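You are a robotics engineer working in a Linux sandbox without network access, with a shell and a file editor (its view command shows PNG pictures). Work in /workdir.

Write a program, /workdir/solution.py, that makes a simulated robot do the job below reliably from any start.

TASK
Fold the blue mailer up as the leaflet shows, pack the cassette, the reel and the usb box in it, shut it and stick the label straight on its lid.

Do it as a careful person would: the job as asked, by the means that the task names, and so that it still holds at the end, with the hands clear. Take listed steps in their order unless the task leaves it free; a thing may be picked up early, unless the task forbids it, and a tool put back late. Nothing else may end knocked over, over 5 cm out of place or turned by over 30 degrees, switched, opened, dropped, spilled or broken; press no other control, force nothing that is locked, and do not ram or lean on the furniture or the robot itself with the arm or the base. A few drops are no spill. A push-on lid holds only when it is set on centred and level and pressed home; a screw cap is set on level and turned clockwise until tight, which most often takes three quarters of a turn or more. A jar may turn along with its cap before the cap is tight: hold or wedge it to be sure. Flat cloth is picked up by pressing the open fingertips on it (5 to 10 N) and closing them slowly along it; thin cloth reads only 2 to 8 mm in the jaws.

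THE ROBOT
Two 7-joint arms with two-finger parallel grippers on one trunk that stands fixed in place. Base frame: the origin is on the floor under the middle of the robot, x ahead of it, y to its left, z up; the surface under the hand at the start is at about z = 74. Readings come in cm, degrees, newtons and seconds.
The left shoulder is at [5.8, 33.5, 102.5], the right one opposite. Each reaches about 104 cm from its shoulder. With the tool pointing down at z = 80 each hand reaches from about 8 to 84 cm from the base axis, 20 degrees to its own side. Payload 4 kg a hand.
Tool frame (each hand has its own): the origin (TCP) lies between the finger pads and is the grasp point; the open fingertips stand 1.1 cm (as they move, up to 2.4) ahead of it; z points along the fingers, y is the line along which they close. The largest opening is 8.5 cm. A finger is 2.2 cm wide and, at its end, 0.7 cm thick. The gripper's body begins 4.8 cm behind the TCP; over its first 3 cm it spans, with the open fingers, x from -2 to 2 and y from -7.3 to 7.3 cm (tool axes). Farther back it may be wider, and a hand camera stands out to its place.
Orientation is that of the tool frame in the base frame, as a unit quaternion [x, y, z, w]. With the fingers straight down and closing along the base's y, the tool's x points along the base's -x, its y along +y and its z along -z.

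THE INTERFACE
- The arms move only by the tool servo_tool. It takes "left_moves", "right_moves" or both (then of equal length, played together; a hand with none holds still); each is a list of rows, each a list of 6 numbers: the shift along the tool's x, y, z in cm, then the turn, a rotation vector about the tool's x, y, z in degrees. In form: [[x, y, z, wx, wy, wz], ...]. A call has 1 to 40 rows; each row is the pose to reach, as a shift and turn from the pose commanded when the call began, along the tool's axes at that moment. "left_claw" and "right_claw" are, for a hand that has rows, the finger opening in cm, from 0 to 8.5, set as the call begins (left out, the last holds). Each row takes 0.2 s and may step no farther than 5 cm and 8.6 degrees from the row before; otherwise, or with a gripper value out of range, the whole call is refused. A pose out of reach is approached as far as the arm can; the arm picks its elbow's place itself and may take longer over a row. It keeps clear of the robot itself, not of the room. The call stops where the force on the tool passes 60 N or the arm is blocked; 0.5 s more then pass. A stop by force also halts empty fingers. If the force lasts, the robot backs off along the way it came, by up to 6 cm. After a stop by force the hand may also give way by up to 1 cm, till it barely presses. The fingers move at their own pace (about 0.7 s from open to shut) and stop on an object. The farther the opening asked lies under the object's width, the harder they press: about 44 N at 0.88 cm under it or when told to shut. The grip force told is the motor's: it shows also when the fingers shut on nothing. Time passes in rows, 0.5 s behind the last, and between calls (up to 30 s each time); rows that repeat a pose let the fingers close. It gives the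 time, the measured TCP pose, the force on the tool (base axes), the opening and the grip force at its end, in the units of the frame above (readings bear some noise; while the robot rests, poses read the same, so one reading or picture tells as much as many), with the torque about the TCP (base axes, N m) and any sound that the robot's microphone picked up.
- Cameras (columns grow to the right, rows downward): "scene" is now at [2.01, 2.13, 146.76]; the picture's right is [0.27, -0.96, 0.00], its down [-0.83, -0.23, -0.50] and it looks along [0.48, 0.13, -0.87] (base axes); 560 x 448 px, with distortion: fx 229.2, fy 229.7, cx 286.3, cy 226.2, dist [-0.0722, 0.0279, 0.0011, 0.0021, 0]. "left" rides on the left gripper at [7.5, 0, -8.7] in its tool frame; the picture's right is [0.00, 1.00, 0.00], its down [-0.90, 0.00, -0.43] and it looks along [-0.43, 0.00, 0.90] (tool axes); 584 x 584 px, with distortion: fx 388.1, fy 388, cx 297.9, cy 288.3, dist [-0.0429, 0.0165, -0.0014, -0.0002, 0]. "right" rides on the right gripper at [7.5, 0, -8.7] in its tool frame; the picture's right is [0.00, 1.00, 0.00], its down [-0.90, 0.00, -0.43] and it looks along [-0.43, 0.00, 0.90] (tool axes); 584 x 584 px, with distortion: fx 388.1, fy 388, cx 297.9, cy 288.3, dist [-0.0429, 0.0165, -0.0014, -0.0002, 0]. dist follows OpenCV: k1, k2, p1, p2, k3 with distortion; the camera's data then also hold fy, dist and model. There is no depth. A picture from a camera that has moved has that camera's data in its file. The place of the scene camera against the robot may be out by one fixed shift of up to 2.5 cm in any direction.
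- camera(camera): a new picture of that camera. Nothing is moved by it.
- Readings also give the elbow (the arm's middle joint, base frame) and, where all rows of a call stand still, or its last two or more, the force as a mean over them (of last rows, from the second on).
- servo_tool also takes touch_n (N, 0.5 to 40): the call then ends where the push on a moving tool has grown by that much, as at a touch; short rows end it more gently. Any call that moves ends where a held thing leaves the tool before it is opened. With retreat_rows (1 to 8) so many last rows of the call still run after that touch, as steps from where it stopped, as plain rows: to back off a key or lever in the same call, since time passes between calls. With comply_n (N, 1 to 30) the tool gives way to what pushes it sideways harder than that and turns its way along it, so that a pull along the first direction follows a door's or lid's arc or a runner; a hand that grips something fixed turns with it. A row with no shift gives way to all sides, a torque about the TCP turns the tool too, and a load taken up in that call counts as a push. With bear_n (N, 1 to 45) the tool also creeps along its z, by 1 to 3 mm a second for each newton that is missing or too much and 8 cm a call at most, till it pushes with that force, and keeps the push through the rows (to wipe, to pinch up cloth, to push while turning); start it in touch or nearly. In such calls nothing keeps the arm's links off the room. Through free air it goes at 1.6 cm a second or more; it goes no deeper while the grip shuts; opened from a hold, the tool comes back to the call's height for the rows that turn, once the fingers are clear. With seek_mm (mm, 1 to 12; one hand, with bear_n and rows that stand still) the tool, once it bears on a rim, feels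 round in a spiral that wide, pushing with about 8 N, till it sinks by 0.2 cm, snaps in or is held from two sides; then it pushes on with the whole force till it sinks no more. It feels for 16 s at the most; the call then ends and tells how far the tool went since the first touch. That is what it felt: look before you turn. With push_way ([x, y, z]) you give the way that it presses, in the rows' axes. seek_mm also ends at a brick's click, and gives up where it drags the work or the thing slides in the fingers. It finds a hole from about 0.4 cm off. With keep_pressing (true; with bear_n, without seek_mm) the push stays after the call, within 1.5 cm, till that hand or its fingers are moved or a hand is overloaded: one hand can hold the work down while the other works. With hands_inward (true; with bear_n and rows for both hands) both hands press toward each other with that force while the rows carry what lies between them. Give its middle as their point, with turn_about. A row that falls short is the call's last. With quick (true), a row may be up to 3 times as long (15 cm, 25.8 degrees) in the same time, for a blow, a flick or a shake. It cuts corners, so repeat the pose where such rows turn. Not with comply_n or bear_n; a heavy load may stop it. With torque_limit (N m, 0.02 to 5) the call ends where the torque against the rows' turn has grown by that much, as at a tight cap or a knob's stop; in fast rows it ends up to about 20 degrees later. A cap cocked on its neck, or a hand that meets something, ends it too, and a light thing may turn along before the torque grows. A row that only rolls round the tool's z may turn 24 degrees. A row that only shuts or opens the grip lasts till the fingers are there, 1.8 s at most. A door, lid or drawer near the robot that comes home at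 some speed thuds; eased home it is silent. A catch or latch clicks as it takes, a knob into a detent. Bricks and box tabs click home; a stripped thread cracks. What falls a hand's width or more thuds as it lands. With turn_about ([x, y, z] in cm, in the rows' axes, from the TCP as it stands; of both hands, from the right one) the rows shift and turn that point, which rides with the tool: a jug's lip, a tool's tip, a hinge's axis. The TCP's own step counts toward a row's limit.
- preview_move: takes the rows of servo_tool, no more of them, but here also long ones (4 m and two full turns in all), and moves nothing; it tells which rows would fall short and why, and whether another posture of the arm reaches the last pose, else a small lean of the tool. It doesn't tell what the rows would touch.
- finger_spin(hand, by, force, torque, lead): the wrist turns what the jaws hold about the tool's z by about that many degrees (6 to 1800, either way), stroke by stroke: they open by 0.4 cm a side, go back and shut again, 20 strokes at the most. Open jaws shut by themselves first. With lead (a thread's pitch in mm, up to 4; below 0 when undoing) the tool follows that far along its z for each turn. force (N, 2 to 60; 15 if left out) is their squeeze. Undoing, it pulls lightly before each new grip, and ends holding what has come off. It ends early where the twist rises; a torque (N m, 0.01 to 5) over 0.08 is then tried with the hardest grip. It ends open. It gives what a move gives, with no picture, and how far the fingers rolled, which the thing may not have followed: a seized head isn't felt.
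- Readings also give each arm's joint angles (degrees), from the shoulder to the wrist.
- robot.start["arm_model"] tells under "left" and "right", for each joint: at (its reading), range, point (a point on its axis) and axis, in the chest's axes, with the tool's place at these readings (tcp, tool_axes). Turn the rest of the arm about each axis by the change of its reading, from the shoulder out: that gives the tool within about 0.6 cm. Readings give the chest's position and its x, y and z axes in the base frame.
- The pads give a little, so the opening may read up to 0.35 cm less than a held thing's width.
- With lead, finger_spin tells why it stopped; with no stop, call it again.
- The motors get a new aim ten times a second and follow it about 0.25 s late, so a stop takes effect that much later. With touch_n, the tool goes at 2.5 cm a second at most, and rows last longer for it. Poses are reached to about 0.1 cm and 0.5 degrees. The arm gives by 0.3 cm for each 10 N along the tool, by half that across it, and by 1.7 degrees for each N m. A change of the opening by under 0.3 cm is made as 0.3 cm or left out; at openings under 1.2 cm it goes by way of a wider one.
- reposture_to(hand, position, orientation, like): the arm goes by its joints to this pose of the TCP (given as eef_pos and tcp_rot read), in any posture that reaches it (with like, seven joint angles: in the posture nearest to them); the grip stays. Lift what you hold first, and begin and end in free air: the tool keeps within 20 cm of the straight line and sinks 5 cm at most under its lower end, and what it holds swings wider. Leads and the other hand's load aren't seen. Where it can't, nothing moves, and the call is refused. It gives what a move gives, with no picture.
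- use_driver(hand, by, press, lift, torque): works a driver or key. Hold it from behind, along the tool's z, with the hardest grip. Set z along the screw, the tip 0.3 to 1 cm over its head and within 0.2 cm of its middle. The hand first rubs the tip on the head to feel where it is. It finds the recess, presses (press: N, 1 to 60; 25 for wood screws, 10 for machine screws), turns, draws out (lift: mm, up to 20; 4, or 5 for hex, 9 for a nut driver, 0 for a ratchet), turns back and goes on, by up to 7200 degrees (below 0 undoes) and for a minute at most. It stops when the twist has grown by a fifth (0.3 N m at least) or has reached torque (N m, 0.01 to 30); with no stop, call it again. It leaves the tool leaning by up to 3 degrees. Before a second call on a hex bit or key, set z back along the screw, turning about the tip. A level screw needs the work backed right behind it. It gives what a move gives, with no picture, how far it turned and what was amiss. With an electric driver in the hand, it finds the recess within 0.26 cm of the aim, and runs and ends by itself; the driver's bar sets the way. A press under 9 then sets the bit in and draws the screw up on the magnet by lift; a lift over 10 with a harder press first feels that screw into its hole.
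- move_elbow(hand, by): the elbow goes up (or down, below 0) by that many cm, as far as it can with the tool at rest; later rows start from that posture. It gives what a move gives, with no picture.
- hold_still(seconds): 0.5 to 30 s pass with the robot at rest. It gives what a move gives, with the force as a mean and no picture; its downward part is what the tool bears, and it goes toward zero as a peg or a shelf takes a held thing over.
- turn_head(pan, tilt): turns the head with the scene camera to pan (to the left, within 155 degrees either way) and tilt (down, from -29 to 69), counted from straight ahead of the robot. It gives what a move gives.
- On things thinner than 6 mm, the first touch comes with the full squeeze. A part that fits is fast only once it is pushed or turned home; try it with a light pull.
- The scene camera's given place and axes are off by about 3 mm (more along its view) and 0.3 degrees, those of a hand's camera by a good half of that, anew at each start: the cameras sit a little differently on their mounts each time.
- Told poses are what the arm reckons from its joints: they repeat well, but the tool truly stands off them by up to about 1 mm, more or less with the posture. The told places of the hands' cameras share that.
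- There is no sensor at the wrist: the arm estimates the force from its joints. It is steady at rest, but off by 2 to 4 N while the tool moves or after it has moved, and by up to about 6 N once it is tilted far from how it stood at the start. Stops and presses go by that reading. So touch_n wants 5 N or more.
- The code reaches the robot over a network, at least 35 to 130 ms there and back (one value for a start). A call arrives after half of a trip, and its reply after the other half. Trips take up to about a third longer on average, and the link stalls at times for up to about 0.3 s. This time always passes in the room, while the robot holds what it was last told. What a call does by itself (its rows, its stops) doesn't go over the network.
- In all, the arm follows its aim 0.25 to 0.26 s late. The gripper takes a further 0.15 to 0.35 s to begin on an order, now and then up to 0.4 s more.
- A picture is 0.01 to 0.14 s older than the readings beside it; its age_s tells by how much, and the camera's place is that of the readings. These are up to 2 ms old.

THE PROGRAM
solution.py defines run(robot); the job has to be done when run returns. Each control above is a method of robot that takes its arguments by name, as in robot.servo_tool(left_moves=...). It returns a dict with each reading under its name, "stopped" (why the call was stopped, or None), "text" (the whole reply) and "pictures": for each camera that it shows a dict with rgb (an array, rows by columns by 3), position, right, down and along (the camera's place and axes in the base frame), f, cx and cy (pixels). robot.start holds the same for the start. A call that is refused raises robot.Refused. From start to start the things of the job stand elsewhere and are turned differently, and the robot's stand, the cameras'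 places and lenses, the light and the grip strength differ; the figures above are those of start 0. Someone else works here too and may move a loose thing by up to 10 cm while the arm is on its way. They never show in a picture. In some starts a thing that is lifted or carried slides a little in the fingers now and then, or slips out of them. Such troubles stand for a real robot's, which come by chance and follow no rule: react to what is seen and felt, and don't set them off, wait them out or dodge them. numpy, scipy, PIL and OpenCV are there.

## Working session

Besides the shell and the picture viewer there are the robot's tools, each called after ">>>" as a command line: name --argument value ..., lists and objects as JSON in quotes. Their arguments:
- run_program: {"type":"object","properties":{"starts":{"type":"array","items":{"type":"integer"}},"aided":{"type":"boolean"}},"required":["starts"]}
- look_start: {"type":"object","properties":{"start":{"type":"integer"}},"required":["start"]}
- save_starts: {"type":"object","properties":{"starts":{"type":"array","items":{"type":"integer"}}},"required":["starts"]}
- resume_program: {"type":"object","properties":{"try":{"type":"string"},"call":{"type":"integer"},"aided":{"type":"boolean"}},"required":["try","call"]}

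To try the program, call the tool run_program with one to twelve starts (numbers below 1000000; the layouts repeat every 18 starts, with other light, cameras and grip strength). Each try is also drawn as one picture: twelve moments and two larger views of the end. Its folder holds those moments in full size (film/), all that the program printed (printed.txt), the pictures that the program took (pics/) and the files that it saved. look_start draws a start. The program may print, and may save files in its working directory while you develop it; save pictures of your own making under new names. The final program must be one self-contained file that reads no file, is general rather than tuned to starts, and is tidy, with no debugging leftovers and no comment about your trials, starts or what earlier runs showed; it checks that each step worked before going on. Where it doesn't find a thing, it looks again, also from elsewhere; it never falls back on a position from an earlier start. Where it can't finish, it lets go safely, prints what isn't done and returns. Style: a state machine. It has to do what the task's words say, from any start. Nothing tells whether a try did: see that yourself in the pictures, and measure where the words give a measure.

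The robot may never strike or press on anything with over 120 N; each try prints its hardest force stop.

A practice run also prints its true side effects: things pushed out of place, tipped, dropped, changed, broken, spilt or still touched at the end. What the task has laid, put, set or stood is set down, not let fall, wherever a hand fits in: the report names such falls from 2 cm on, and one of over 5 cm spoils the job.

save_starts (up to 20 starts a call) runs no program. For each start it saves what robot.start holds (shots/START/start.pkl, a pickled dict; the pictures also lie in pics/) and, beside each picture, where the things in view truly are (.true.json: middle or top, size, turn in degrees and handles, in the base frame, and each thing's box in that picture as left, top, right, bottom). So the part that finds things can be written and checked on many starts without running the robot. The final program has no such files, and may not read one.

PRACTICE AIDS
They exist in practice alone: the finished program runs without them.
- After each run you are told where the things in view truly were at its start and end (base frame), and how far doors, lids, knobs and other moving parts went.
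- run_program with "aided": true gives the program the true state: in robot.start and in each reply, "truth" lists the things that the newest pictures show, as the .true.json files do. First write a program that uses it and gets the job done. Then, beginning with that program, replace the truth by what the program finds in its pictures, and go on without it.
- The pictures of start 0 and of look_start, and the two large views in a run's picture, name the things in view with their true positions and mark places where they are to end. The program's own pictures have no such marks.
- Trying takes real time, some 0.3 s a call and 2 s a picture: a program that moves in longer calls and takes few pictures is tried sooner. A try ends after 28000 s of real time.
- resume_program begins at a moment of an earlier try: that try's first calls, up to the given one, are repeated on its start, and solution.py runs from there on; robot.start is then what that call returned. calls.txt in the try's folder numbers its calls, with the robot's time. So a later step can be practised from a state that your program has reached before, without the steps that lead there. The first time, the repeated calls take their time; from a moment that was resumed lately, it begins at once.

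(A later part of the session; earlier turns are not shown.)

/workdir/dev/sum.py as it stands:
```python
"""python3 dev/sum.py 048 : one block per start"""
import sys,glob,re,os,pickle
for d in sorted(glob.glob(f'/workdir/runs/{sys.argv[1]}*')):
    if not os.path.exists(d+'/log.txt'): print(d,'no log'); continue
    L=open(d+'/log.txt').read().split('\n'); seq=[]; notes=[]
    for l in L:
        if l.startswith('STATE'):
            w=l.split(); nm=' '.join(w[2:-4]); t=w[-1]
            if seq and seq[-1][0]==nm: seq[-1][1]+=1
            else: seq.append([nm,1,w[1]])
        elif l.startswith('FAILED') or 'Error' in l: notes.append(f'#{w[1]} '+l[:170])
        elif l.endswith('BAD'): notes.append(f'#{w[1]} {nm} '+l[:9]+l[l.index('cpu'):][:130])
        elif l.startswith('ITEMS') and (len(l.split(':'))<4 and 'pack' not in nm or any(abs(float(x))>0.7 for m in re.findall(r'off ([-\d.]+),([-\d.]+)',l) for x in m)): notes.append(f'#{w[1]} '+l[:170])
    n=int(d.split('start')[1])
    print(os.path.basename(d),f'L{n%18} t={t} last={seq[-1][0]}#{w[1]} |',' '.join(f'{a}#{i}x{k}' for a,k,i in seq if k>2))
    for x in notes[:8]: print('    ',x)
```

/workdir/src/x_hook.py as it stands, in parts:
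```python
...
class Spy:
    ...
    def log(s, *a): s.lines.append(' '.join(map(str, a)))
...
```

```bash
cd /workdir; python3 dev/sum.py 061 | cut -c1-170 | grep -v "did not get the side"; for n in 50 49; do echo == $n; awk '/STATE.*roll_side right/{k++} k==1' runs/061_start$n/log.txt | sed 's/ [a-z_]*:[0-9]*<roll_side/ R/; s/roll_side:/R:/; s/l\[[^]]*\]F\[[^]]*\]w[0-9.]*g[0-9]*//; s/stopped in row.*held.*/LEFT/' | cut -c1-125 | sed -n '9,36p'; done
```

```text
061_start48 L12 t=971 last=shut#59 | arrange#1x6 open_up#7x3 pack#39x5 wing right#46x4
     #28 roll_side right LOOK 226 cpu3.7  || off -0.08,0.21,0.0 RT-19 RI+18 RBE+3 RFE+4 BAD
     #47 wing right LOOK 380 cpu5.4 the mailer was not found || off -0.08,0.05,0.1 RW-48 BAD
     #51 recover LOOK 417 cpu5.4 the mailer was not found || off -1.25,2.54,3.4 tuck+6 LW-101 BAD
     #52 FAILED the right hand was stopped: stopped in row 13 (right hand): the force on the tool passed its limit at 60 N (the readings are from after the stop); the com
     #55 recover LOOK 452 cpu4.4 the mailer was not found || off 4.28,-12.39,-85.7  BAD
     #57 FAILED row 22 steps farther than a row can; nothing moved
061_start49 L13 t=941 last=finish#57 | arrange#4x6 pack#41x5
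     #2 FAILED the fingers did not get the cassette
061_start50 L14 t=722 last=roll_side right#32 | arrange#1x5 roll_side right#26x7
061_start51 L15 t=662 last=make_room#38 | arrange#1x5 roll_side right#26x3
     #27 roll_side right LOOK 226 cpu3.0  || off 0.06,0.07,-0.2 RT-17 RI+17 RFE+4 BAD
     #29 make_room LOOK 235 cpu1.3 the mailer was not found || off -10.89,-7.45,-2.9  BAD
     #30 FAILED the right hand was stopped: stopped in row 13 (right hand): the force on the tool passed its limit at 60 N (the readings are from after the stop); the com
     #31 recover LOOK 252 cpu1.2 the mailer was not found || off 1.90,2.35,-1.9  BAD
     #33 recover LOOK 271 cpu1.1 the mailer was not found || off 0.38,0.01,1.5  BAD
     #35 recover LOOK 289 cpu1.2 the mailer was not found || off 0.43,0.01,1.6  BAD
061_start52 L16 t=748 last=roll_side right#33 | arrange#1x6 roll_side right#27x7
     #33 roll_side right LOOK 409 cpu3.0  || off -0.03,0.04,-0.0 LBE-3 RT-18 RI+17 RBE+3 RFE+3 BAD
061_start53 L17 t=793 last=roll_side right#34 | arrange#1x7 roll_side right#28x7
     #33 roll_side right LOOK 389 cpu2.6  || off -0.07,0.08,0.5 RT+13 RI-10 BAD
061_start56 L2 t=934 last=finish#55 | arrange#1x6 pack#39x5
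     #9 FAILED the right hand was stopped: out of reach
     #37 roll_side left LOOK 267 cpu4.5  || off -0.03,-0.09,-0.1 LT+14 LI-3 LFE+6 BAD
061_start61 L7 t=901 last=finish#54 | arrange#1x6 pack#38x5
061_start62 L8 t=797 last=roll_side right#34 | arrange#1x7 roll_side right#28x7
061_start64 L10 t=944 last=finish#57 | arrange#1x9 pack#41x5
== 50
  174 408s R:1450  r[48.4,-8.5,81.2]F[-1,-0,0]w4.79g1 | RI=50 RT=58  
  175 410s let_go:1086<leave_tray:1090  |   
  176 412s R:1450 r[48.3,-8.1,80.5]F[-0,-0,2]w4.49g1 | RI=54 RT=71  
  177 413s R:1450 r[48.0,-8.1,79.5]F[1,-0,4]w3.91g1 | RI=65 RT=77  
  178 414s R:1450 r[47.5,-8.5,78.9]F[0,0,-0]w2.96g0 | RI=79  
  179 416s R:1450 r[47.4,-9.0,78.5]F[1,1,1]w2.01g1 | RI=90  
  180 417s R:1457 r[47.3,-9.2,78.5]F[1,2,3]w1.39g6 | RI=103 RT=71  
  181 418s R:1459 r[47.3,-9.2,78.3]F[-1,0,11]w0.92g21 | RI=110  
  182 420s R:1460 r[47.4,-9.2,78.3]F[0,1,1]w1.43g0 |   
  183 422s R:1461 r[47.3,-9.1,77.5]F[-0,2,23]w1.43g0 |   
  184 424s R:1459 r[47.4,-9.3,77.8]F[0,2,-0]w0.92g22 |   
  185 425s R:1460 r[47.4,-9.3,77.8]F[0,2,-0]w1.43g0 |   
  186 427s R:1461 r[47.2,-9.2,77.5]F[-1,1,29]w1.43g0 |   
  187 429s R:1459 r[47.3,-9.3,77.9]F[0,-0,-1]w0.92g22 | RI=111 BM@48.4,-0.3,74.5,-100.0t1  
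  188 431s R:1460 r[47.3,-9.3,77.8]F[0,-1,-1]w1.50g1 | RI=107 RT=68 BM@48.3,-0.5,74.2,-100.0t0  
  189 432s R:1461 r[47.3,-9.3,77.4]F[-0,-0,36]w1.50g2 | RI=103 RT=72  
  190 434s R:1459 r[47.3,-9.3,77.8]F[-0,-0,-1]w0.92g19 | RI=111 RT=69 BM@48.6,-0.3,74.4,-100.0t2  
  191 436s R:1460 r[47.3,-9.3,77.8]F[-1,-0,-1]w1.50g1 | RI=107 BM@48.5,-0.5,74.2,-100.0t1  
  192 438s R:1461 r[47.3,-9.2,77.4]F[-0,1,37]w1.50g1 | RI=103 RT=72  
  193 439s R:1464 r[47.3,-9.3,78.5]F[1,-0,2]w7.04g1 | RI=66 RT=47 RO=77 BM@48.3,-1.7,74.1,-101.0t0  
  194 442s R:1465 r[41.7,-16.3,93.2]F[-0,0,-0]w7.00g0 | RT=43 RO=51 BM@47.6,0.3,74.1,-102.0t0  
  195 445s R:1466  r[44.9,-15.5,99.2]F[-0,1,-2]w0.00g30 |   
LOOK 196 47.6,0.3,257.4 front=88 back=91 lid=-11 LBE=90 LFE=90 RO=51 RT=45 RI=61 RBE=90 RFE=90 cpu3.4  || off -0.04,-0.04,0.5
== 49
  220 477s R:1450  r[53.3,-17.0,81.1]F[-1,1,4]w4.77g1 | RT=68  
  221 480s let_go:1086<leave_tray:1090  | RT=70  
  222 481s R:1450 r[53.2,-16.6,80.5]F[-2,1,2]w4.48g1 | RT=81 RI=43  
  223 483s R:1450 r[52.9,-16.6,79.5]F[-2,1,2]w3.90g2 | RT=97  
  224 485s R:1450 r[52.4,-17.1,78.8]F[-1,1,4]w2.94g2 | RI=57  
  225 486s R:1450 r[52.3,-17.6,78.5]F[-3,2,4]w2.30g15 | RT=91 RI=73  
  226 488s R:1457 r[52.3,-17.7,78.6]F[-2,3,6]w1.73g8 | RT=76 RI=95  
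  227 490s R:1459 r[52.3,-17.8,78.5]F[-5,1,15]w0.93g28 | RT=71 RI=109  
  228 492s R:1460 r[52.3,-17.8,78.5]F[-1,2,1]w1.44g0 | RT=77 RI=102  
  229 494s R:1461 r[52.1,-17.7,77.3]F[-2,1,25]w1.44g0 | RT=90 RI=90  heard: click, click
  230 495s R:1464 r[52.2,-17.8,78.4]F[-2,0,1]w2.53g0 |   
  231 497s R:1465 r[46.9,-25.2,93.1]F[-2,2,1]w2.53g0 |   
  232 500s R:1466  r[49.4,-24.0,99.1]F[-1,1,1]w0.00g28 |   
LOOK 233 52.6,-9.1,262.7 front=88 back=91 lid=-11 LBE=90 LFE=87 RO=91 RT=91 RI=86 RBE=87 RFE=85 cpu3.6  || off -0.03,0.16,0.4
```

```bash
cd /workdir; cat > dev/roll1.py <<'E'
import re,sys,glob
for d in sorted(glob.glob(f'/workdir/runs/{sys.argv[1]}*')):
    L=open(d+'/log.txt').read().split('\n'); val={}; cur=None; out=[]
    for l in L:
        for k,v in re.findall(r' ([RL][OTI])=(-?[\d.]+)',l.split('|')[1] if '|' in l and not l.startswith('LOOK') else ''): val[k]=float(v)
        if l.startswith('STATE'):
            cur=None
            if 'roll_side' in l: cur=[l.split()[3][0].upper()]; out.append(cur)
        elif cur and re.search(r'\ds roll_side:',l):
            s=cur[0]; m=re.search(s.lower()+r'\[[^]]*,([\d.]+)\]F\[[^]]*,(-?\d+)\]w([\d.]+)',l)
            if m: cur.append(f"{val.get(s+'T',0):.0f}/{val.get(s+'I',0):.0f}"+(f'@{m[2]}' if int(m[2])>17 else '')+'!'*('click' in l))
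    out=[o for o in out if len(o)>3]
    for o in out[:int(sys.argv[2])]: print(d.split('start')[1],o[0],*[x for i,x in enumerate(o[2:-2]) if x!=o[i+1]][:19])
E
python3 dev/roll1.py 061 2
```

```text
48 R 13/36 23/40 36/44 48/44 64/44 74/51 78/63 82/76 70/108 70/110 70/110@19 70/110 70/110@28 70/110 70/110@33 70/110 70/110@33
48 L 15/38 26/41 36/44 49/44 64/44 80/44 96/44 98/57 92/72 82/86 80/100 80/100! 88/92@18
49 R 15/35 25/40 38/42 53/42 68/42 81/43 97/43 97/57 91/73 76/95 71/109 77/102 90/90@25!
49 L 15/38 15/40 25/40 35/46 48/48 60/48 77/48 94/48 98/57 90/74 78/92 71/109 75/104 88/92@20!
50 R 13/37 22/41 32/48 46/48 58/50 71/54 77/65 77/79 77/90 71/103 71/110 71/110@23 71/110 71/110@29 71/111 68/107 72/103@36 69/111 69/107
50 R 43/67 32/94 32/99 54/92 62/97 64/104 67/109 69/111 69/107 71/104@27 69/111 67/107 71/103@33 69/111 67/108 71/104@40 69/111 67/108 72/103@40
51 R 14/37 24/40 36/43 50/43 66/43 76/50 80/64 77/81 78/91 69/110 69/110@27 69/110 69/110@36 69/110 69/110@44 69/111 69/106 72/103@40
51 R 44/67 20/106 52/92 61/96 65/105 65/107 69/111 69/107 71/104@26 69/111 69/107 71/104@34 69/111 68/107 71/104@40 69/111 67/108 71/104@40
52 R 15/37 26/40 37/44 49/44 64/44 72/54 77/65 77/82 77/92 76/95 70/110 70/110@26 70/111 70/106 71/103@32 69/111 69/106 72/103@40 69/111
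52 R 45/68 30/99 53/92 62/98 65/103 65/106 69/111 69/106 71/104@25 69/111 69/107 71/103@34 69/111 68/107 71/103@40 69/111 69/107 71/103@38
53 R 10/40 15/48 17/64 17/78 17/93 17/111 17/127 17/138 26/135 39/129 56/123 51/123 66/108@27 60/119 55/119 71/104@31 65/115 59/115 71/103@37
53 R 16/108 42/102 50/106 53/117 53/119 58/121 58/117 71/104@23 68/112 63/112 71/104@32 67/113 58/118 71/105@37 69/111 63/111 71/104@39
56 R 16/36 26/39 36/46 49/46 64/46 73/52 79/64 83/77 74/95 72/102 72/109 86/93@20!
56 L 13/38 22/42 35/45 49/46 64/46 80/46 97/46 97/59 92/71 77/102 89/90@21!
61 R 14/37 25/41 37/42 52/42 66/46 73/54 78/66 78/83 78/92 75/96 73/107 88/92@23!
61 L 13/39 23/43 34/47 45/52 56/52 72/52 89/52 98/59 94/69 88/77 85/82@20 78/92 74/98@18 70/110 75/104 92/89@25!
62 R 8/43 8/45 13/53 15/65 15/81 15/98 15/114 15/130 15/139 30/133 40/129 52/125 50/123 62/112@20 60/120 54/120 71/104@30 64/116 56/118
62 R 13/110 36/107 43/115 46/122 48/124 58/121 54/120 68/106@25 64/116 54/120 71/104@31 69/112 62/112 72/102@36 68/112 62/112 71/103@35
64 R 14/36 24/41 35/44 48/47 64/47 76/52 80/64 77/80 79/90 76/96 71/109 87/92@20!
64 L 13/38 13/40 24/43 35/43 47/49 62/49 77/49 94/49 98/56 90/74 83/85 73/107 77/103 88/91@21!
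```

```bash
cd /workdir/src; wc -l *.py; cat h_job.py
```

```text
   136 a_base.py
   157 b_hands.py
    93 c_mailer.py
   242 d_sight.py
   155 e_table.py
   157 f_plan.py
   113 fake.py
    75 fake2.py
   218 g_body.py
   569 h_job.py
    13 p1.py
     7 sub.py
    45 x_dev.py
   103 x_hook.py
     1 x_opt.py
  2084 total


class Job(Worker):
    """The states. Each checks on the last look whether its step is done and then names the next; else it does the step and looks."""

    def survey(self):
        """find the mailer, the table and the label"""
        b = self.hands
        b.turn_head(3)
        self.go_home()
        scene = self.view('scene')
        M = search_mailer(scene, Mailer(50, 0, 0), np.arange(26, 76, 2.0), np.arange(-36, 32, 2.0), range(0, 360, 8), 1.6)
        M = search_mailer(scene, M, M.x + np.arange(-2, 2.1, 0.5), M.y + np.arange(-2, 2.1, 0.5), M.yaw + np.arange(-6, 7, 2), 0.6)
        rough, _ = fit_mailer([scene], M, {})
        views = []
        for hand, s in SIDE.items():
            for camera in 180, 90 * s:
                b.go(hand, viewing(hand, rough.point(*PIVOT), 35, (-6, -6 * s), camera), rest=1)
                views.append(self.view(hand))
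            b.go(hand, b.raised(hand, 32), HOME[hand])
        M = search_mailer(views[0], rough, rough.x + np.arange(-4, 4.1, 0.5), rough.y + np.arange(-4, 4.1, 0.5), [rough.yaw], 0.6)
        M, _ = fit_mailer(views, M, {})
        self.trims['scene'][:3] += scene.axes.T @ vec(M.x - rough.x, M.y - rough.y, 0)
        for _ in range(2):
            M, share = fit_mailer([scene] + views, M, {}, calibrate=True)
        if share < 0.7:
            raise Failed('the flat mailer was not found')
        self.mailer, self.table = M, Table(scene, M)
        self.places = self.table.places()
        return self.arrange,

    def arrange(self):
        """clear the items away and turn the blank square to the robot"""
        if len(self.items) < len(ITEMS):
            self.find_items()
            return self.arrange,
        if self.off_place(self.places[0], 1.0):
            path, hit = plan_slide(self.mailer, self.places[0], self.table, self.items)
        else:
            path, hit = pivot_of(self.mailer)[None], [name for name in self.items if name not in self.parked and self.in_the_way(name)]
        if hit:
            self.park(hit[0], path)
        elif len(path) > 1:
            self.slide(path)
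        else:
            self.scene = None
            return self.open_up,
        return self.arrange,

    def in_the_way(self, name):
        """Whether the hands will work where an item lies, or won't get at it once the box stands."""
        item = self.items[name]
        return work_gaps((self.mailer, self.places[1]), rim_of(name, *item)).min() < 0.2 or not best_grasp(name, *item, self.solids(name, self.places[1]), worst=20)

    def park(self, name, path):
        b = self.hands
        grasp = best_grasp(name, *self.items[name], self.solids(name)) or (0, 4, 0)
        solids = self.solids(name, self.places[1])
        for middle, yaw in parking_places(name, path, (mailer_at(path[-1]), self.places[1]), self.table, self.items):
            camera = best_grasp(name, middle, yaw, solids, grasp[1:2], (0,), 15)
            if camera:
                break
        else:
            raise Failed(f'there is no free place for the {name}')
        pitch, extra = self.take(name)
        p, R = holding(middle, camera[0], pitch, 0, name)
        start = b.aim['right']
        b.go('right', (start[0] + 3.5 * UP, start[1]), self.beside(start, 4), self.beside((p, R), 4), (p + 3.5 * UP, R), (p + (1 + extra) * UP, R), step=3)
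        self.set_down((p + extra * UP, R))
        b.go('right', (p - 12 * R[:, 2], R))
        self.items[name] = middle, yaw
        self.parked = self.parked | {name} if len(path) == 1 else set()
        self.go_home()
        self.scene = self.view('scene')

    def slide(self, path):
        """Moves the flat blank along as much of the path as the hands reach, caged by a fingertip in two opposite nooks."""
        b = self.hands
        count, nook = stroke(path)

        def fingers(hand, pivot, z, out=0.0):
            M, at = mailer_at(pivot), SIDE[hand] * nook
            return M.tip_at(*(at + out * np.sign(at))[:2], z, M.tool(0, 0, -90 * np.sign(at[1])))
        first, last = path[0], path[count - 1]
        b.both(*[[b.raised(h, 22), fingers(h, first, 22, 0.8), fingers(h, first, 1.5, 0.8), fingers(h, first, 0.4, 0.8), fingers(h, first, -0.2, 0.8)] for h in SIDE], (0, 0), rest=2)
        z = {hand: self.floor(hand) - 0.12 for hand in SIDE}
        b.both(*[[fingers(h, first, z[h], 0.8)] + [fingers(h, pivot, z[h]) for pivot in path[:count]] for h in SIDE], step=10, rest=1)
        b.both(*[[fingers(h, last, z[h], 0.5), fingers(h, last, 3, 0.5), fingers(h, last, 18)] for h in SIDE])
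        self.items = {name: item for name, item in self.items.items() if not rides(self.mailer, item[0])}
        self.mailer = mailer_at(last)
        self.look()

    def open_up(self):
        """get the lid and the front wall off the table"""
        b, M = self.hands, self.mailer
        if M.folds['back'] > 6 and M.folds['front'] > 12:
            return self.back_wall,
        self.expected = {'front': 22, 'base': 11, 'back': 11}
        far, near, R = M.tool(30, 0, 90), M.tool(0, 0), M.tool(0, -ramp(M.x, (43, 47), (22, 30)))
        flat = M.folded({'front': 0, 'back': 0})
        b.both([M.tip_at(-6, -13, 15, near), M.tip_at(-2.6, -14.2, 5, near)], [M.tip_at(14, 6, 20, far), M.tip_at(-2.6, 9, 8, far)])
        self.hold('right', -2.6, 9, far, 28, (0, -5))
        if M.folds['back'] <= 6:
            edge = lambda a: flat.folded({'base': a}).edge_push('front', -2.6, -12.12, (1, 0), near, 0.05)
            self.pry('left', edge, M.way(0, 1), 12, (1, 2, 3.5, 5.5, 8, 11, 15, 20, 25, 30, 36, 42))
            b.go('left', M.tip_at(-2.6, -12, 12, near))
        arc = lambda a: flat.folded({'front': a}).edge_push('front', -3.5, -12.12, (1, 0), R, 2.0)
        b.go('left', M.tip_at(-3.5, -15, 9, near), M.tip_at(-3.5, -15, 4, R), M.tip_at(-3.5, -14, 0.2, R), arc(28), step=3)
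        self.let_go('right', M.tip_at(-2.6, 9, 4, far), M.tip_at(4, 1, 4, far))
        self.hold('right', 4, 0, far)
        b.go('left', *map(arc, (35, 42, 52)), rest=3)
        b.go('left', arc(38), M.tip_at(-3.5, -16, 3, R), M.tip_at(-6, -15, 10, R))
        self.let_go('right', M.tip_at(6, 0, 12, far))
        self.look()
        return self.open_up,

    def behind_lid(self, hand):
        """The way from beside the box to behind its standing lid."""
        M, s = self.mailer, SIDE[hand]
        return [M.tip_at(22 * s, 0, 17, M.tool(30 * s, 0, -90 - 90 * s)), M.tip_at(22 * s, 8, 15, M.tool(40 * s, 10, 90)), M.tip_at(19 * s, 16, 14, M.tool(55 * s, 20, 90))]

    def back_wall(self):
        """fold the back wall up"""
        b, M = self.hands, self.mailer
        now = M.folds['back']
        if now > 80:
            return self.front_wall,
        self.expected = {'base': 0, 'back': 92, 'lid': -20, 'left back ear': -43, 'right back ear': -43}
        tilt = ramp(self.table.far - M.x, (30, 37), (-33, -5))

        def raise_lid(a):
            R = M.tool(ramp(a, (20, 70), (40, 50)), ramp(a, (20, 80), (tilt, 16)), 90)
            return M.folded({'back': a, 'lid': 0, 'tuck': 0}).edge_push('tuck', 7.8, 24.5, (0, 1), R, 2.0)

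        def push_lid(a, height=5.4):
            R = M.tool(ramp(a, (112, 140), (50, 15)), ramp(a, (90, 120, 140), (20, 8, 12)), 90)
            return M.folded({'back': a, 'lid': -max(0, a - 128) * 1.1}).face_push('back', ramp(a, (112, 140), (6.5, 3.5)), 5.65 + height, R)
        holder = M.tool(-10, -41)
        if now < 50:
            start = raise_lid(now - 3)
            b.go('right', M.tip_at(17, 12, 20, start[1]), (start[0] + M.way(5, 0, 8), start[1]), (start[0] + M.way(5, 0, 0), start[1]))
            sweep = [*map(raise_lid, np.arange(now - 3, 81, 6)), push_lid(86, 17), push_lid(90, 13)]
        else:
            b.go('right', *self.behind_lid('right'))
            sweep = [push_lid(now - 25, 13), push_lid(now, 13), push_lid(90, 13)]
        self.hold('left', -4, -3.3, holder, via=[M.tip_at(-6, -4, 9, holder), M.tip_at(-4, -3.3, 4, holder)])
        b.go('right', *sweep, push_lid(94, 10), push_lid(102, 9), push_lid(110, 7), *map(push_lid, (116, 124, 130, 135, 140, 145, 150, 155, 160, 165)))
        b.wait(3)
        b.go('right', push_lid(171), push_lid(177))
        b.wait(9)
        p, R = push_lid(78, 9)
        b.go('right', *map(push_lid, (165, 150, 135, 120)), push_lid(105, 6), push_lid(92, 7), (p, R), (p + M.way(3, 5, 2), R), *self.behind_lid('right')[::-1])
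        self.let_go('left', M.tip_at(-4, -3.3, 4, holder), M.tip_at(-8, -5, 12, holder))
        self.look()
        return self.back_wall,

    def front_wall(self):
        """fold the front wall up"""
        b, M = self.hands, self.mailer
        now = M.folds['front']
        if now > 80:
            return self.ear, 'left', 'front'
        self.expected = {'front': 90, 'left front ear': -43, 'right front ear': -43}
        holder, low = M.tool(16, -14), M.tool(0, -18)
        self.hold('right', 4.2, 2.4, holder, 25, via=[M.tip_at(6, -2, 14, holder), M.tip_at(4.2, 2, 3, holder)])

        def arc(a):
            return M.folded({'front': a}).edge_push('front', -6.3, -12.12, (1, 0), M.tool(-ramp(a, (30, 90), (0, 10)), -ramp(a, (90, 125), (18, 5))), 1.4)
        b.go('left', M.tip_at(-8, -14.5, 12, low), M.tip_at(-6, -14.5, 5, low), M.tip_at(-6, -14.5, 0.2 + now / 20 * (now > 35), low), *map(arc, [*np.linspace(now + 2, 130, 11), *range(135, 166, 5)]))
        b.wait(3)
        b.go('left', arc(171))
        b.wait(6)
        b.go('left', *map(arc, (160, 150, 135, 115, 95, 75)), M.tip_at(-6, -12, 8, low), M.tip_at(-14, -10, 14, low))
        self.let_go('right', M.tip_at(4.2, 1.5, 6, holder), M.tip_at(7, -2, 14, holder))
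        self.look()
        return self.front_wall,

    def ear(self, hand, wall):
        """fold the ears in"""
        b, M, s = self.hands, self.mailer, SIDE[hand]
        ear = f'{hand} {wall} ear'
        now = M.folds[ear]
        if now > 76:
            return (self.ear, hand, 'back') if wall == 'front' else (self.ear, 'right', 'front') if hand == 'left' else (self.square, 'right')

        self.expected = {ear: 88}

        def arc(a, gap=0.0):
            if wall == 'back':
                R = M.tool(s * ramp(a, (10, 60, 90, 150), (48, 38, 30, 22)), ramp(a, (0, 60, 150), (-13, -10, -14)), -90 - s * ramp(a, (0, 60), (45, 0)))
                x, y = ramp(a, (10, 60), (13.4, 12.8)), ramp(a, (10, 60), (9, 8.4))
            else:
                R = M.tool(s * ramp(a, (0, 90), (8, 20)), ramp(a, (100, 150), (0, 6)))
                x, y = ramp(a, (20, 60), (13.2, 12.8)), -8.4
            return M.folded({ear: a}).face_push(ear, s * x, y, R, gap)
        self.hold_tray(other(hand))
        p, R = arc(now, 1.5)
        b.go(hand, M.tip_at(20 * s, -2, 14, R), (p + M.way(5 * s, 0, 6), R), (p + M.way(2.2 * s, 0, 0.5), R), (p, R), *map(arc, np.arange(now + 6, 148, 13)), arc(154))
        b.wait(5)
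        b.go(hand, *map(arc, (140, 125, 105, 85, 70)), M.tip_at(16 * s, 0, 4, M.tool(30 * s, -5)), M.tip_at(18 * s, -3, 14, M.tool(30 * s, -5)))
        self.leave_tray(other(hand))
        self.look()
        return self.ear, hand, wall

    def square(self, side):
        """stand the front and back walls square"""
        b, M = self.hands, self.mailer
        if min(M.folds['back'], M.folds['front']) > 87.5:
            return self.pry_side, side
        self.expected = {'back': 91, 'front': 90, 'lid': -10}
        self.hold_tray('left')
        if M.folds['back'] <= 89:
            R = M.tool(55, 22, 90)
            push = lambda a, gap=0.0: M.folded({'back': 81 + a / 3, 'lid': -21 + a}).face_push('lid', 6, 20, R, gap)
            clear = M.face_push('lid', 6, 20, R, 2)
            b.go('right', *self.behind_lid('right'), clear, push(10), push(18), push(26), rest=3)
            b.go('right', push(15), push(0, 2), *self.behind_lid('right')[::-1])
        if M.folds['front'] <= 89:
            R = M.tool(28, -4)
            push = lambda a, gap=0.0: M.folded({'front': a}).face_push('front', 7.6, -10.9, R, gap)
            b.go('right', M.tip_at(18, -7, 14, R), M.tip_at(14, -9, 8, R), push(M.folds['front'] - 3, 1.5), push(85), push(93), rest=2)
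            b.go('right', push(80, 1.5), M.tip_at(16, -8, 10, R))
        self.leave_tray('left')
        self.look()
        return self.square, side

    def pry_side(self, hand):
        """get a side wall off the table"""
        b, M, s = self.hands, self.mailer, SIDE[hand]
        outer, top, inner = (f'{hand} {name}' for name in ('outer', 'top', 'inner'))
        if M.point(22.7 * s, 0, 0, inner)[2] > TABLE + 1.4:
            return self.raise_side, hand
        self.expected = {top: 4, inner: 16}
        self.hold_tray(other(hand))
        R = M.tool(0, 0, 90 + 90 * s)
        b.go(hand, M.tip_at(23 * s, -3, 15, M.tool(0, 0)), M.tip_at(24.5 * s, 0, 10, M.tool(0, 0, -90 - 45 * s)), M.tip_at(24.5 * s, 0, 3, R))
        self.pry(hand, lambda g: M.folded({outer: 0, top: g / 2, inner: g / 2}).edge_push(inner, 22.7 * s, 0, (0, s), R, 0.05), M.way(-s, 0), 11, (2, 5, 9, 14, 21, 28, 36, 44, 52))
        b.go(hand, M.tip_at(25 * s, 0, 6, R), M.tip_at(23 * s, -3, 14, M.tool(0, 0)))
        self.leave_tray(other(hand))
        self.look()
        return self.pry_side, hand

    def raise_side(self, hand):
        """fold a side wall up"""
        b, M, s = self.hands, self.mailer, SIDE[hand]
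        outer, top, inner = (f'{hand} {name}' for name in ('outer', 'top', 'inner'))
        if M.folds[outer] > 25:
            return self.roll_side, hand
        self.expected = {outer: 37, top: 4, inner: 18}

        def up(a, overlap=2.0):
            return M.folded({outer: a, top: a / 6, inner: 18 + min(a / 2, 15)}).edge_push(inner, 22.7 * s, 0, (0, s), M.tool(s * ramp(a, (10, 60), (35, 50)), 0), overlap)
        self.hold_tray(other(hand))
        R = up(0)[1]
        b.go(hand, M.tip_at(25 * s, 0, 14, R), M.tip_at(25 * s, 0, 5, R), M.tip_at(24 * s, 0, 0.25, R), up(0, 1.4), up(4, 1.5), up(9, 1.7), *map(up, range(16, 73, 8)), rest=5)
        b.go(hand, up(55), up(38), M.tip_at(22 * s, 0, 8, M.tool(55 * s, 0)), M.tip_at(22 * s, -2, 15, M.tool(40 * s, 0)))
        self.leave_tray(other(hand))
        self.look()
        return self.raise_side, hand

    def roll_side(self, hand):
        """roll an inner wall over till its tabs click"""
        b, M, s = self.hands, self.mailer, SIDE[hand]
        outer, top, inner = (f'{hand} {name}' for name in ('outer', 'top', 'inner'))
        if M.folds[outer] > 82 and M.folds[top] + M.folds[inner] > 168:
            locked = {name: 90 for name in (outer, top, inner, f'{hand} back ear', f'{hand} front ear')}
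            self.mailer = M.folded(locked)
            self.fixed |= {*locked, *('front', 'back') * (hand == 'left')}
            return (self.make_room,) if hand == 'right' else (self.pack,)
        self.expected = {outer: 90, top: 90, inner: 90}
        bent = lambda a, g: M.folded({outer: a, top: min(g / 2, 72), inner: g - min(g / 2, 72)})

        def push(a, g, gap=0.0):
            R = turn(M.way(0, 1), 55 * s) @ M.tool(0, -10)
            y = np.sign(R[:, 1] @ M.way(-s, 0)) * (3.6 + ramp(a + g, (120, 145), (0.7, 0)))
            return bent(a, g).face_push(inner, 21.2 * s, 2.2, R, gap, tip=vec(0, y, tip_length(7.2)))

        def pinch(g, reach, height, tilt):
            S = bent(90, g)
            span = S.point((16.5 + reach) * s, 0, 0, inner) - S.point((9.32 + height) * s, 0, 0, outer)
            lean = math.degrees(math.atan2(max(span[2], 0), span @ M.way(-s, 0))) if g < 150 else 0
            R = turn(M.way(0, 1), s * lean) @ M.tool(0, -tilt)
            w = abs(span @ R[:, 1])
            return S.face_push(outer, (9.32 + height) * s, 2.2, R, tip=vec(0, np.sign(R[:, 1] @ M.way(s, 0)) * w / 2, tip_length(w))), w
        self.hold_tray(other(hand))
        now = M.folds[outer], M.folds[top] + M.folds[inner]
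        p, R = push(*now, 2)
        b.go(hand, (p + M.way(2 * s, -2, 10), R), (p + M.way(0.7 * s, 0, 3), R), claw=7.2)
        b.go(hand, (p, R), *[push(a, g) for a, g in (now, (48, 30), (60, 40), (74, 48), (87, 55)) if a >= min(now[0], 87)])
        for g in 52, 65, 80, 95, 110, 125, 140, 155, 168:
            pose, w = pinch(g, ramp(g, (52, 140), (2.8, 4.7)), ramp(g, (110, 125, 140, 168), (4.2, 4, 3.2, 2.3)), ramp(g, (110, 125, 140, 155), (10, 14, 22, 33)))
            b.go(hand, pose, claw=w, rest=1)
            if g == 110:
                self.leave_tray(other(hand))
        (p, R), _ = pinch(180, 4.7, 2.2, 33)
        p = p + M.way(-0.2 * s, 0)
        down = lambda force: b.pushing(hand, (vec(p[0], p[1], TABLE + 3.4 + 0.4 * (not force)), R), -force * UP)
        b.heard = ''
        b.go(hand, (p, R), claw=1.5, rest=2)
        for force in 22, 32, 40, 40:
            b.go(hand, down(0), claw=0.3, rest=4)
            b.go(hand, down(0), claw=1.4, rest=3)
            b.go(hand, down(12), down(force), rest=4)
            if 'click' in b.heard:
                break
        b.go(hand, (p, R), claw=2.5 if 'click' in b.heard else 7, rest=3)
        b.go(hand, (p - 8 * R[:, 2] + 2 * UP, R), (p - 8 * R[:, 2] + M.way(8 * s, 0, 8), R))
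        self.look()
        return self.roll_side, hand

    def make_room(self):
        """move the tray so that the left hand gets at its side"""
        if not self.off_place(self.places[1], 1.6):
            return self.square, 'left'
        self.shift('right', self.places[1].folded(self.mailer.folds))
        return self.make_room,

    def pack(self):
        """pack the cassette, the reel and the usb box"""
        b, M = self.hands, self.mailer
        todo = [name for name in PACKING if name not in self.packed]
        if not todo:
            return self.tuck,
        name = todo[0]
        if name not in self.items or not self.scene:
            self.find_items()
            self.packed += [name for name in todo if name not in self.items and self.in_box(name)]
            return self.pack,
        x, layer = PACKING[name]
        pitch, extra = self.take(name)
        middle = M.point(x, 0.35, CARD + (layer + 1) * ITEM_HEIGHT + extra)
        p, R = holding(middle, M.yaw - 90, pitch, 0, name)
        start, over = b.aim['right'], (vec(*p[:2], TABLE + 11) + M.way(0, -pitch / 12), R)
        b.go('right', (start[0] + 3.5 * UP, start[1]), self.beside(start, 4), self.beside(over, 5), self.beside(over, 9.6), over, step=3)
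        self.set_down((p, R), 2.2)
        self.packed.append(name)
        if name == 'usb box':
            R = M.tool(0, -4)
            b.go('right', M.tip_at(x, 0.35, 3.2, R))
            b.go('right', M.tip_at(1.2, 0.35, 3.2, R), claw=0, rest=3)
            b.go('right', M.tip_at(1.2, 0.35, 1, R), M.tip_at(-1.7, 0.35, 1, R), M.tip_at(-0.7, 0.35, 1, R), step=1.5)
        b.go('right', (b.aim['right'][0] - 9 * R[:, 2], R))
        self.look()
        return self.pack,

    def tuck(self):
        """fold the lid's tuck flap"""
        b, M = self.hands, self.mailer
        now = M.folds['tuck']
        if now > 52:
            return self.wing, 'right'
        self.expected = {'tuck': 64}

        def pinch(a, out=0.0):
            S = M.folded({'tuck': a})
            P = S.frame('tuck')[0]
            R = facing(-P[:, 0] * math.cos(0.4) - P[:, 1] * math.sin(0.4), P[:, 1])
            return S.point(5.2, 25.3, CARD / 2, 'tuck') - (tip_length(0.3) + out) * R[:, 2], R
        self.grip_wall('left')
        b.go('right', M.tip_at(18, 2, 20, M.tool(40, 0, 180)), pinch(now, 6), pinch(now), claw=3.5)
        b.go('right', pinch(now), claw=0, rest=3)
        b.go('right', *map(pinch, np.arange(now + 7, 110, 7)), pinch(110))
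        b.wait(5)
        b.go('right', *map(pinch, np.linspace(110, 68, 6)))
        b.go('right', pinch(68), claw=2.5, rest=3)
        b.go('right', pinch(68, 6), pinch(68, 11))
        self.leave_wall('left')
        self.look()
        return self.tuck,

    def wing(self, hand):
        """fold the lid's wings"""
        b, M, s = self.hands, self.mailer, SIDE[hand]
        wing = f'{hand} wing'
        now = M.folds[wing]
        if now > 92:
            return (self.wing, 'left') if hand == 'right' else (self.shut,)
        self.expected = {wing: 101}
        out, up, front = (M.frame('lid')[0] * (s, 1, 1)).T
        R = facing(-0.8 * out - 0.3 * front - 0.52 * up, up)
        y = np.sign(R[:, 1] @ front)

        def sweep(a, reach, w, gap=0.0):
            S = M.folded({wing: a})
            n = R.T @ S.frame(wing)[0][:, 2]
            return S.face_push(wing, (8.18 + reach) * s, 18.2, R, gap + 1.1 * abs(n[0]), tip=vec(0, y * (w / 2 + 0.7 * (n[1] * y > 0)), tip_length(w)))
        away = lambda p: (p + 12 * out + 9 * front + 3 * UP, M.tool(40 * s, 0, 90 + 90 * s))
        self.grip_wall(other(hand))
        p, _ = sweep(now, 4.6, 5.6, 2.5 if now < 45 else 1)
        b.go(hand, away(p), (p + 3.5 * out + UP, R), (p, R), claw=5.6)
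        b.go(hand, *[sweep(a, ramp(a, (45, 100), (4.6, 4.2)), 5.6) for a in np.arange(now, 108, 14)], sweep(114, 4.2, 5.6))
        closing = [(128, 3.8, 4), (143, 3.4, 2.4), (158, 3.2, 1.3)]
        for a, reach, w in closing:
            b.go(hand, sweep(a, reach, w), claw=w, rest=1)
        b.wait(6)
        for a, reach, w in closing[1::-1]:
            b.go(hand, sweep(a, reach, w), claw=w)
        p, _ = sweep(90, 4.2, 5.6)
        b.go(hand, sweep(110, 4.2, 5.6), (p, R), (p + 5 * out, R), away(p), claw=5.6)
        self.leave_wall(other(hand))
        self.look()
        return self.wing, hand

    def shut(self):
        """shut the lid with its flaps inside"""
        b, M = self.hands, self.mailer
        now = M.folds['lid']
        if now + M.folds['back'] > 177:
            return self.fetch_label,
        self.expected = {'lid': 90, 'tuck': 88}

        def straddle(lid, up=0.0):
            S = M.folded({'lid': lid, 'tuck': ramp(lid, (35, 53), (107, 123))})
            R = M.tool(0, -ramp(lid, (-12, 30, 60), (-7, 8, 22)), 180)
            across = R[:, 1] * np.sign(R[:, 1] @ M.way(0, -1))
            back, fore = S.frame('lid')[0], S.frame('tuck')[0]
            a, c = (S.point(0, 23.06, CARD / 2, 'lid') - P[:, 2] * CARD / 2 for P in (back, fore))
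            down = np.linalg.lstsq(np.array([back[:, 1], fore[:, 1]]).T, 4.7 * across - (c - a), rcond=None)[0][0]
            return a - down * back[:, 1] + across * 4.7 / 2 - (tip_length(4.7) + up) * R[:, 2], R

        def push(lid, w):
            R = M.tool(0, -ramp(lid, (65, 85), (22, 0)), 180)
            return M.folded({'lid': lid}).face_push('lid', 0, 19.4, R, tip=vec(0, np.sign(R[:, 1] @ M.way(0, 1)) * w / 2, tip_length(w)))
        R = M.tool(-38, 24, 90)
        stop = lambda gap, z=2.5: (M.point(0, 5.8 + gap, z) - R @ corner(R, M.way(0, -1)), R)
        around = [M.tip_at(-20, 0, 20, M.tool(-25, 0, 0)), M.tip_at(-15, 10, 17, M.tool(-35, 15, 70)), M.tip_at(-7, 11, 9, R), stop(3.5, 4), stop(1.5)]
        p, Rp = straddle(now - 3, 5.5)
        b.go('right', (p + M.way(14, -3, 2), M.tool(15, 0, 180)), (p, Rp), straddle(now - 3, 3), claw=4.7)
        b.go('right', straddle(now - 3), step=1)
        b.go('right', *map(straddle, np.arange(now + 2, 33, 5)), straddle(max(now, 35)))
        b.go('left', *around)
        b.go('left', stop(-0.1), step=1, rest=1)
        for lid in 41, 49, 54, 58, 62, 66:
            b.go('right', straddle(lid))
        b.go('right', push(66, 5.8), claw=5.8, rest=2)
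        b.go('right', push(69, 5.8), push(72, 5.8))
        b.go('right', push(72, 7), claw=7, rest=2)
        b.go('right', *[push(lid, 7) for lid in (76, 80, 83, 86, 90, 92)], b.pushing('right', push(92, 7), -10 * UP), rest=1)
        b.wait(6)
        p, Rp = push(90, 7)
        b.go('right', (p + 5 * UP, Rp), (p + M.way(10, 0, 12), Rp))
        b.go('left', *around[::-1])
        self.look()
        return self.shut,

    def by_feeder(self):
        return label_grip(vec(48, max(self.mailer.y + 8, 0), TABLE + 19), -85, self.skew)

    def fetch_label(self):
        """take the label off the feeder"""
        b = self.hands
        self.go_home()
        found = self.table.label_place(self.view('scene'))
        if not found and self.skew is not None:
            return self.lay_label,
        if not found:
            b.turn_head(25)
            found = self.table.label_place(self.view('scene'))
            b.turn_head(3)
        if not found:
            raise Failed('the label was not found')
        b.go('left', viewing('left', found[0], 34, (0, -8), -135), rest=1)
        view = self.view('left')
        middle, yaw, score = fit_label(view, view.dark, *found)
        if score < 0.3:
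            raise Failed('the label was not seen on the feeder')
        self.skew = float(np.clip(-100 - yaw, -8, 0))
        grip = lambda up, out=0.0: label_grip(middle + up * UP, yaw, self.skew, out=out)
        b.both([b.raised('left', 32), HOME['left']], [self.by_feeder(), grip(10, 4.5), grip(0.4, 4.5)], (0, 2.6))
        b.go('right', grip(0.4), step=2, rest=1)
        b.go('right', grip(0.7), claw=0, rest=5)
        b.go('right', grip(8), step=0.7)
        b.go('right', grip(10), self.by_feeder(), step=2, rest=1)
        found = self.table.label_place(self.view('scene'))
        if found and np.linalg.norm(found[0] - middle) < 3:
            raise Failed('the label stayed on the feeder')
        return self.lay_label,

    def label_on_lid(self, height):
        """How far the left hand's camera sees the label, this high over the lid, shifted and turned from where it belongs."""
        M, view = self.mailer, self.view('left')
        goal = M.point(*LABEL_AT) + height * UP
        middle, yaw, score = fit_label(view, view.blue, goal, M.yaw)
        if score < 0.3:
            raise Failed('the label is not seen on the lid')
        return middle - goal, yaw - M.yaw

    def over_label(self):
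        return viewing('left', self.mailer.point(*LABEL_AT), 26, (-6, 10), -120)

    def lay_label(self):
        """lay the label straight on the lid"""
        b, M = self.hands, self.mailer
        middle, yaw = M.point(*LABEL_AT), M.yaw
        grip = lambda up, roll=0.0, out=0.0: label_grip(middle + (1 + up) * UP, yaw, self.skew, roll, out)
        b.both([self.over_label()], [grip(9), grip(9, 14)], step=3, rest=3)
        for last in False, False, True:
            b.go('right', grip(6, 14), step=2)
            b.go('right', grip(1, 14), grip(0.4, 7), grip(0), step=0.6, rest=2)
            off, turned = self.label_on_lid(0.65)
            if last or (np.linalg.norm(off) < 0.35 and abs(turned) < 2):
                break
            b.go('right', grip(1, 14), grip(6, 14), step=1)
            middle, yaw = middle - off, yaw - turned
        R = M.tool(-20, 5, 0)
        on = M.tip_at(1, 0.5, LABEL_AT[2], R)
        b.go('left', (on[0] + 8 * UP, R), (on[0] + 2 * UP, R))
        b.press('left', on, -UP, 10)
        b.go('right', grip(0.4), claw=1.2, rest=5)
        b.go('right', grip(0.4, 0, 5), step=0.7)
        b.go('right', grip(10, 0, 8))
        self.let_go('left', (on[0] + 10 * UP, R))
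        self.look()
        return self.rub_label,

    def rub_label(self):
        """rub the label down"""
        b, M = self.hands, self.mailer
        left, right, (x, _, z) = M.tool(-35, 0), M.tool(35, 0), LABEL_AT
        on = M.tip_at(-6.5, 0, z, left)
        b.go('left', (on[0] + 8 * UP, left), (on[0] + UP, left))
        z += (b.press('left', on, -UP, 16) - on[0])[2]
        for y in 0, 1.8, -1.8, 3.5, -3.5:
            start, end = (M.tip_at(x + dx, y, z, right) for dx in (-4.3, 4.6))
            b.go('right', (start[0] + 2 * UP, right))
            b.go('right', start, *[b.pushing('right', pose, -8 * UP) for pose in (start, start, end, end)], step=1.2)
            b.go('right', (end[0] + 2 * UP, right))
        b.go('right', b.raised('right', 16))
        self.let_go('left', (on[0] + 10 * UP, left))
        self.expected = {'lid': 90}
        self.look()
        return self.finish,

    def finish(self):
        """check the lid and the label, and stand clear"""
        M = self.mailer
        if M.folds['lid'] + M.folds['back'] < 175:
            return self.rub_label,
        self.hands.go('left', self.over_label(), rest=1)
        off, turned = self.label_on_lid(0)
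        self.go_home()
        if np.linalg.norm(off) > 1 or abs(turned) > 5:
            print('Not done: the label does not lie straight in its place on the lid.')
        return None

    def recover(self, state):
        """get the hands clear and find the mailer again"""
        self.back_off()
        self.go_home()
        if self.mailer:
            self.look()
        return state


def run(robot):
    job = Job(robot)
    state, visits = (job.survey,), Counter()
    while state:
        step, *args = state
        visits[state] += 1
        if visits[state] > (16 if step in (job.arrange, job.pack, job.recover) else 7):
            print(f'Not done: could not {step.__doc__}; the steps after it were left out.')
            return
        try:
            state = step(*args)
        except (Failed, robot.Refused) as trouble:
            print(f'Trying to {step.__doc__}: {trouble}')
            if step != job.recover:
                state = job.recover, state
```

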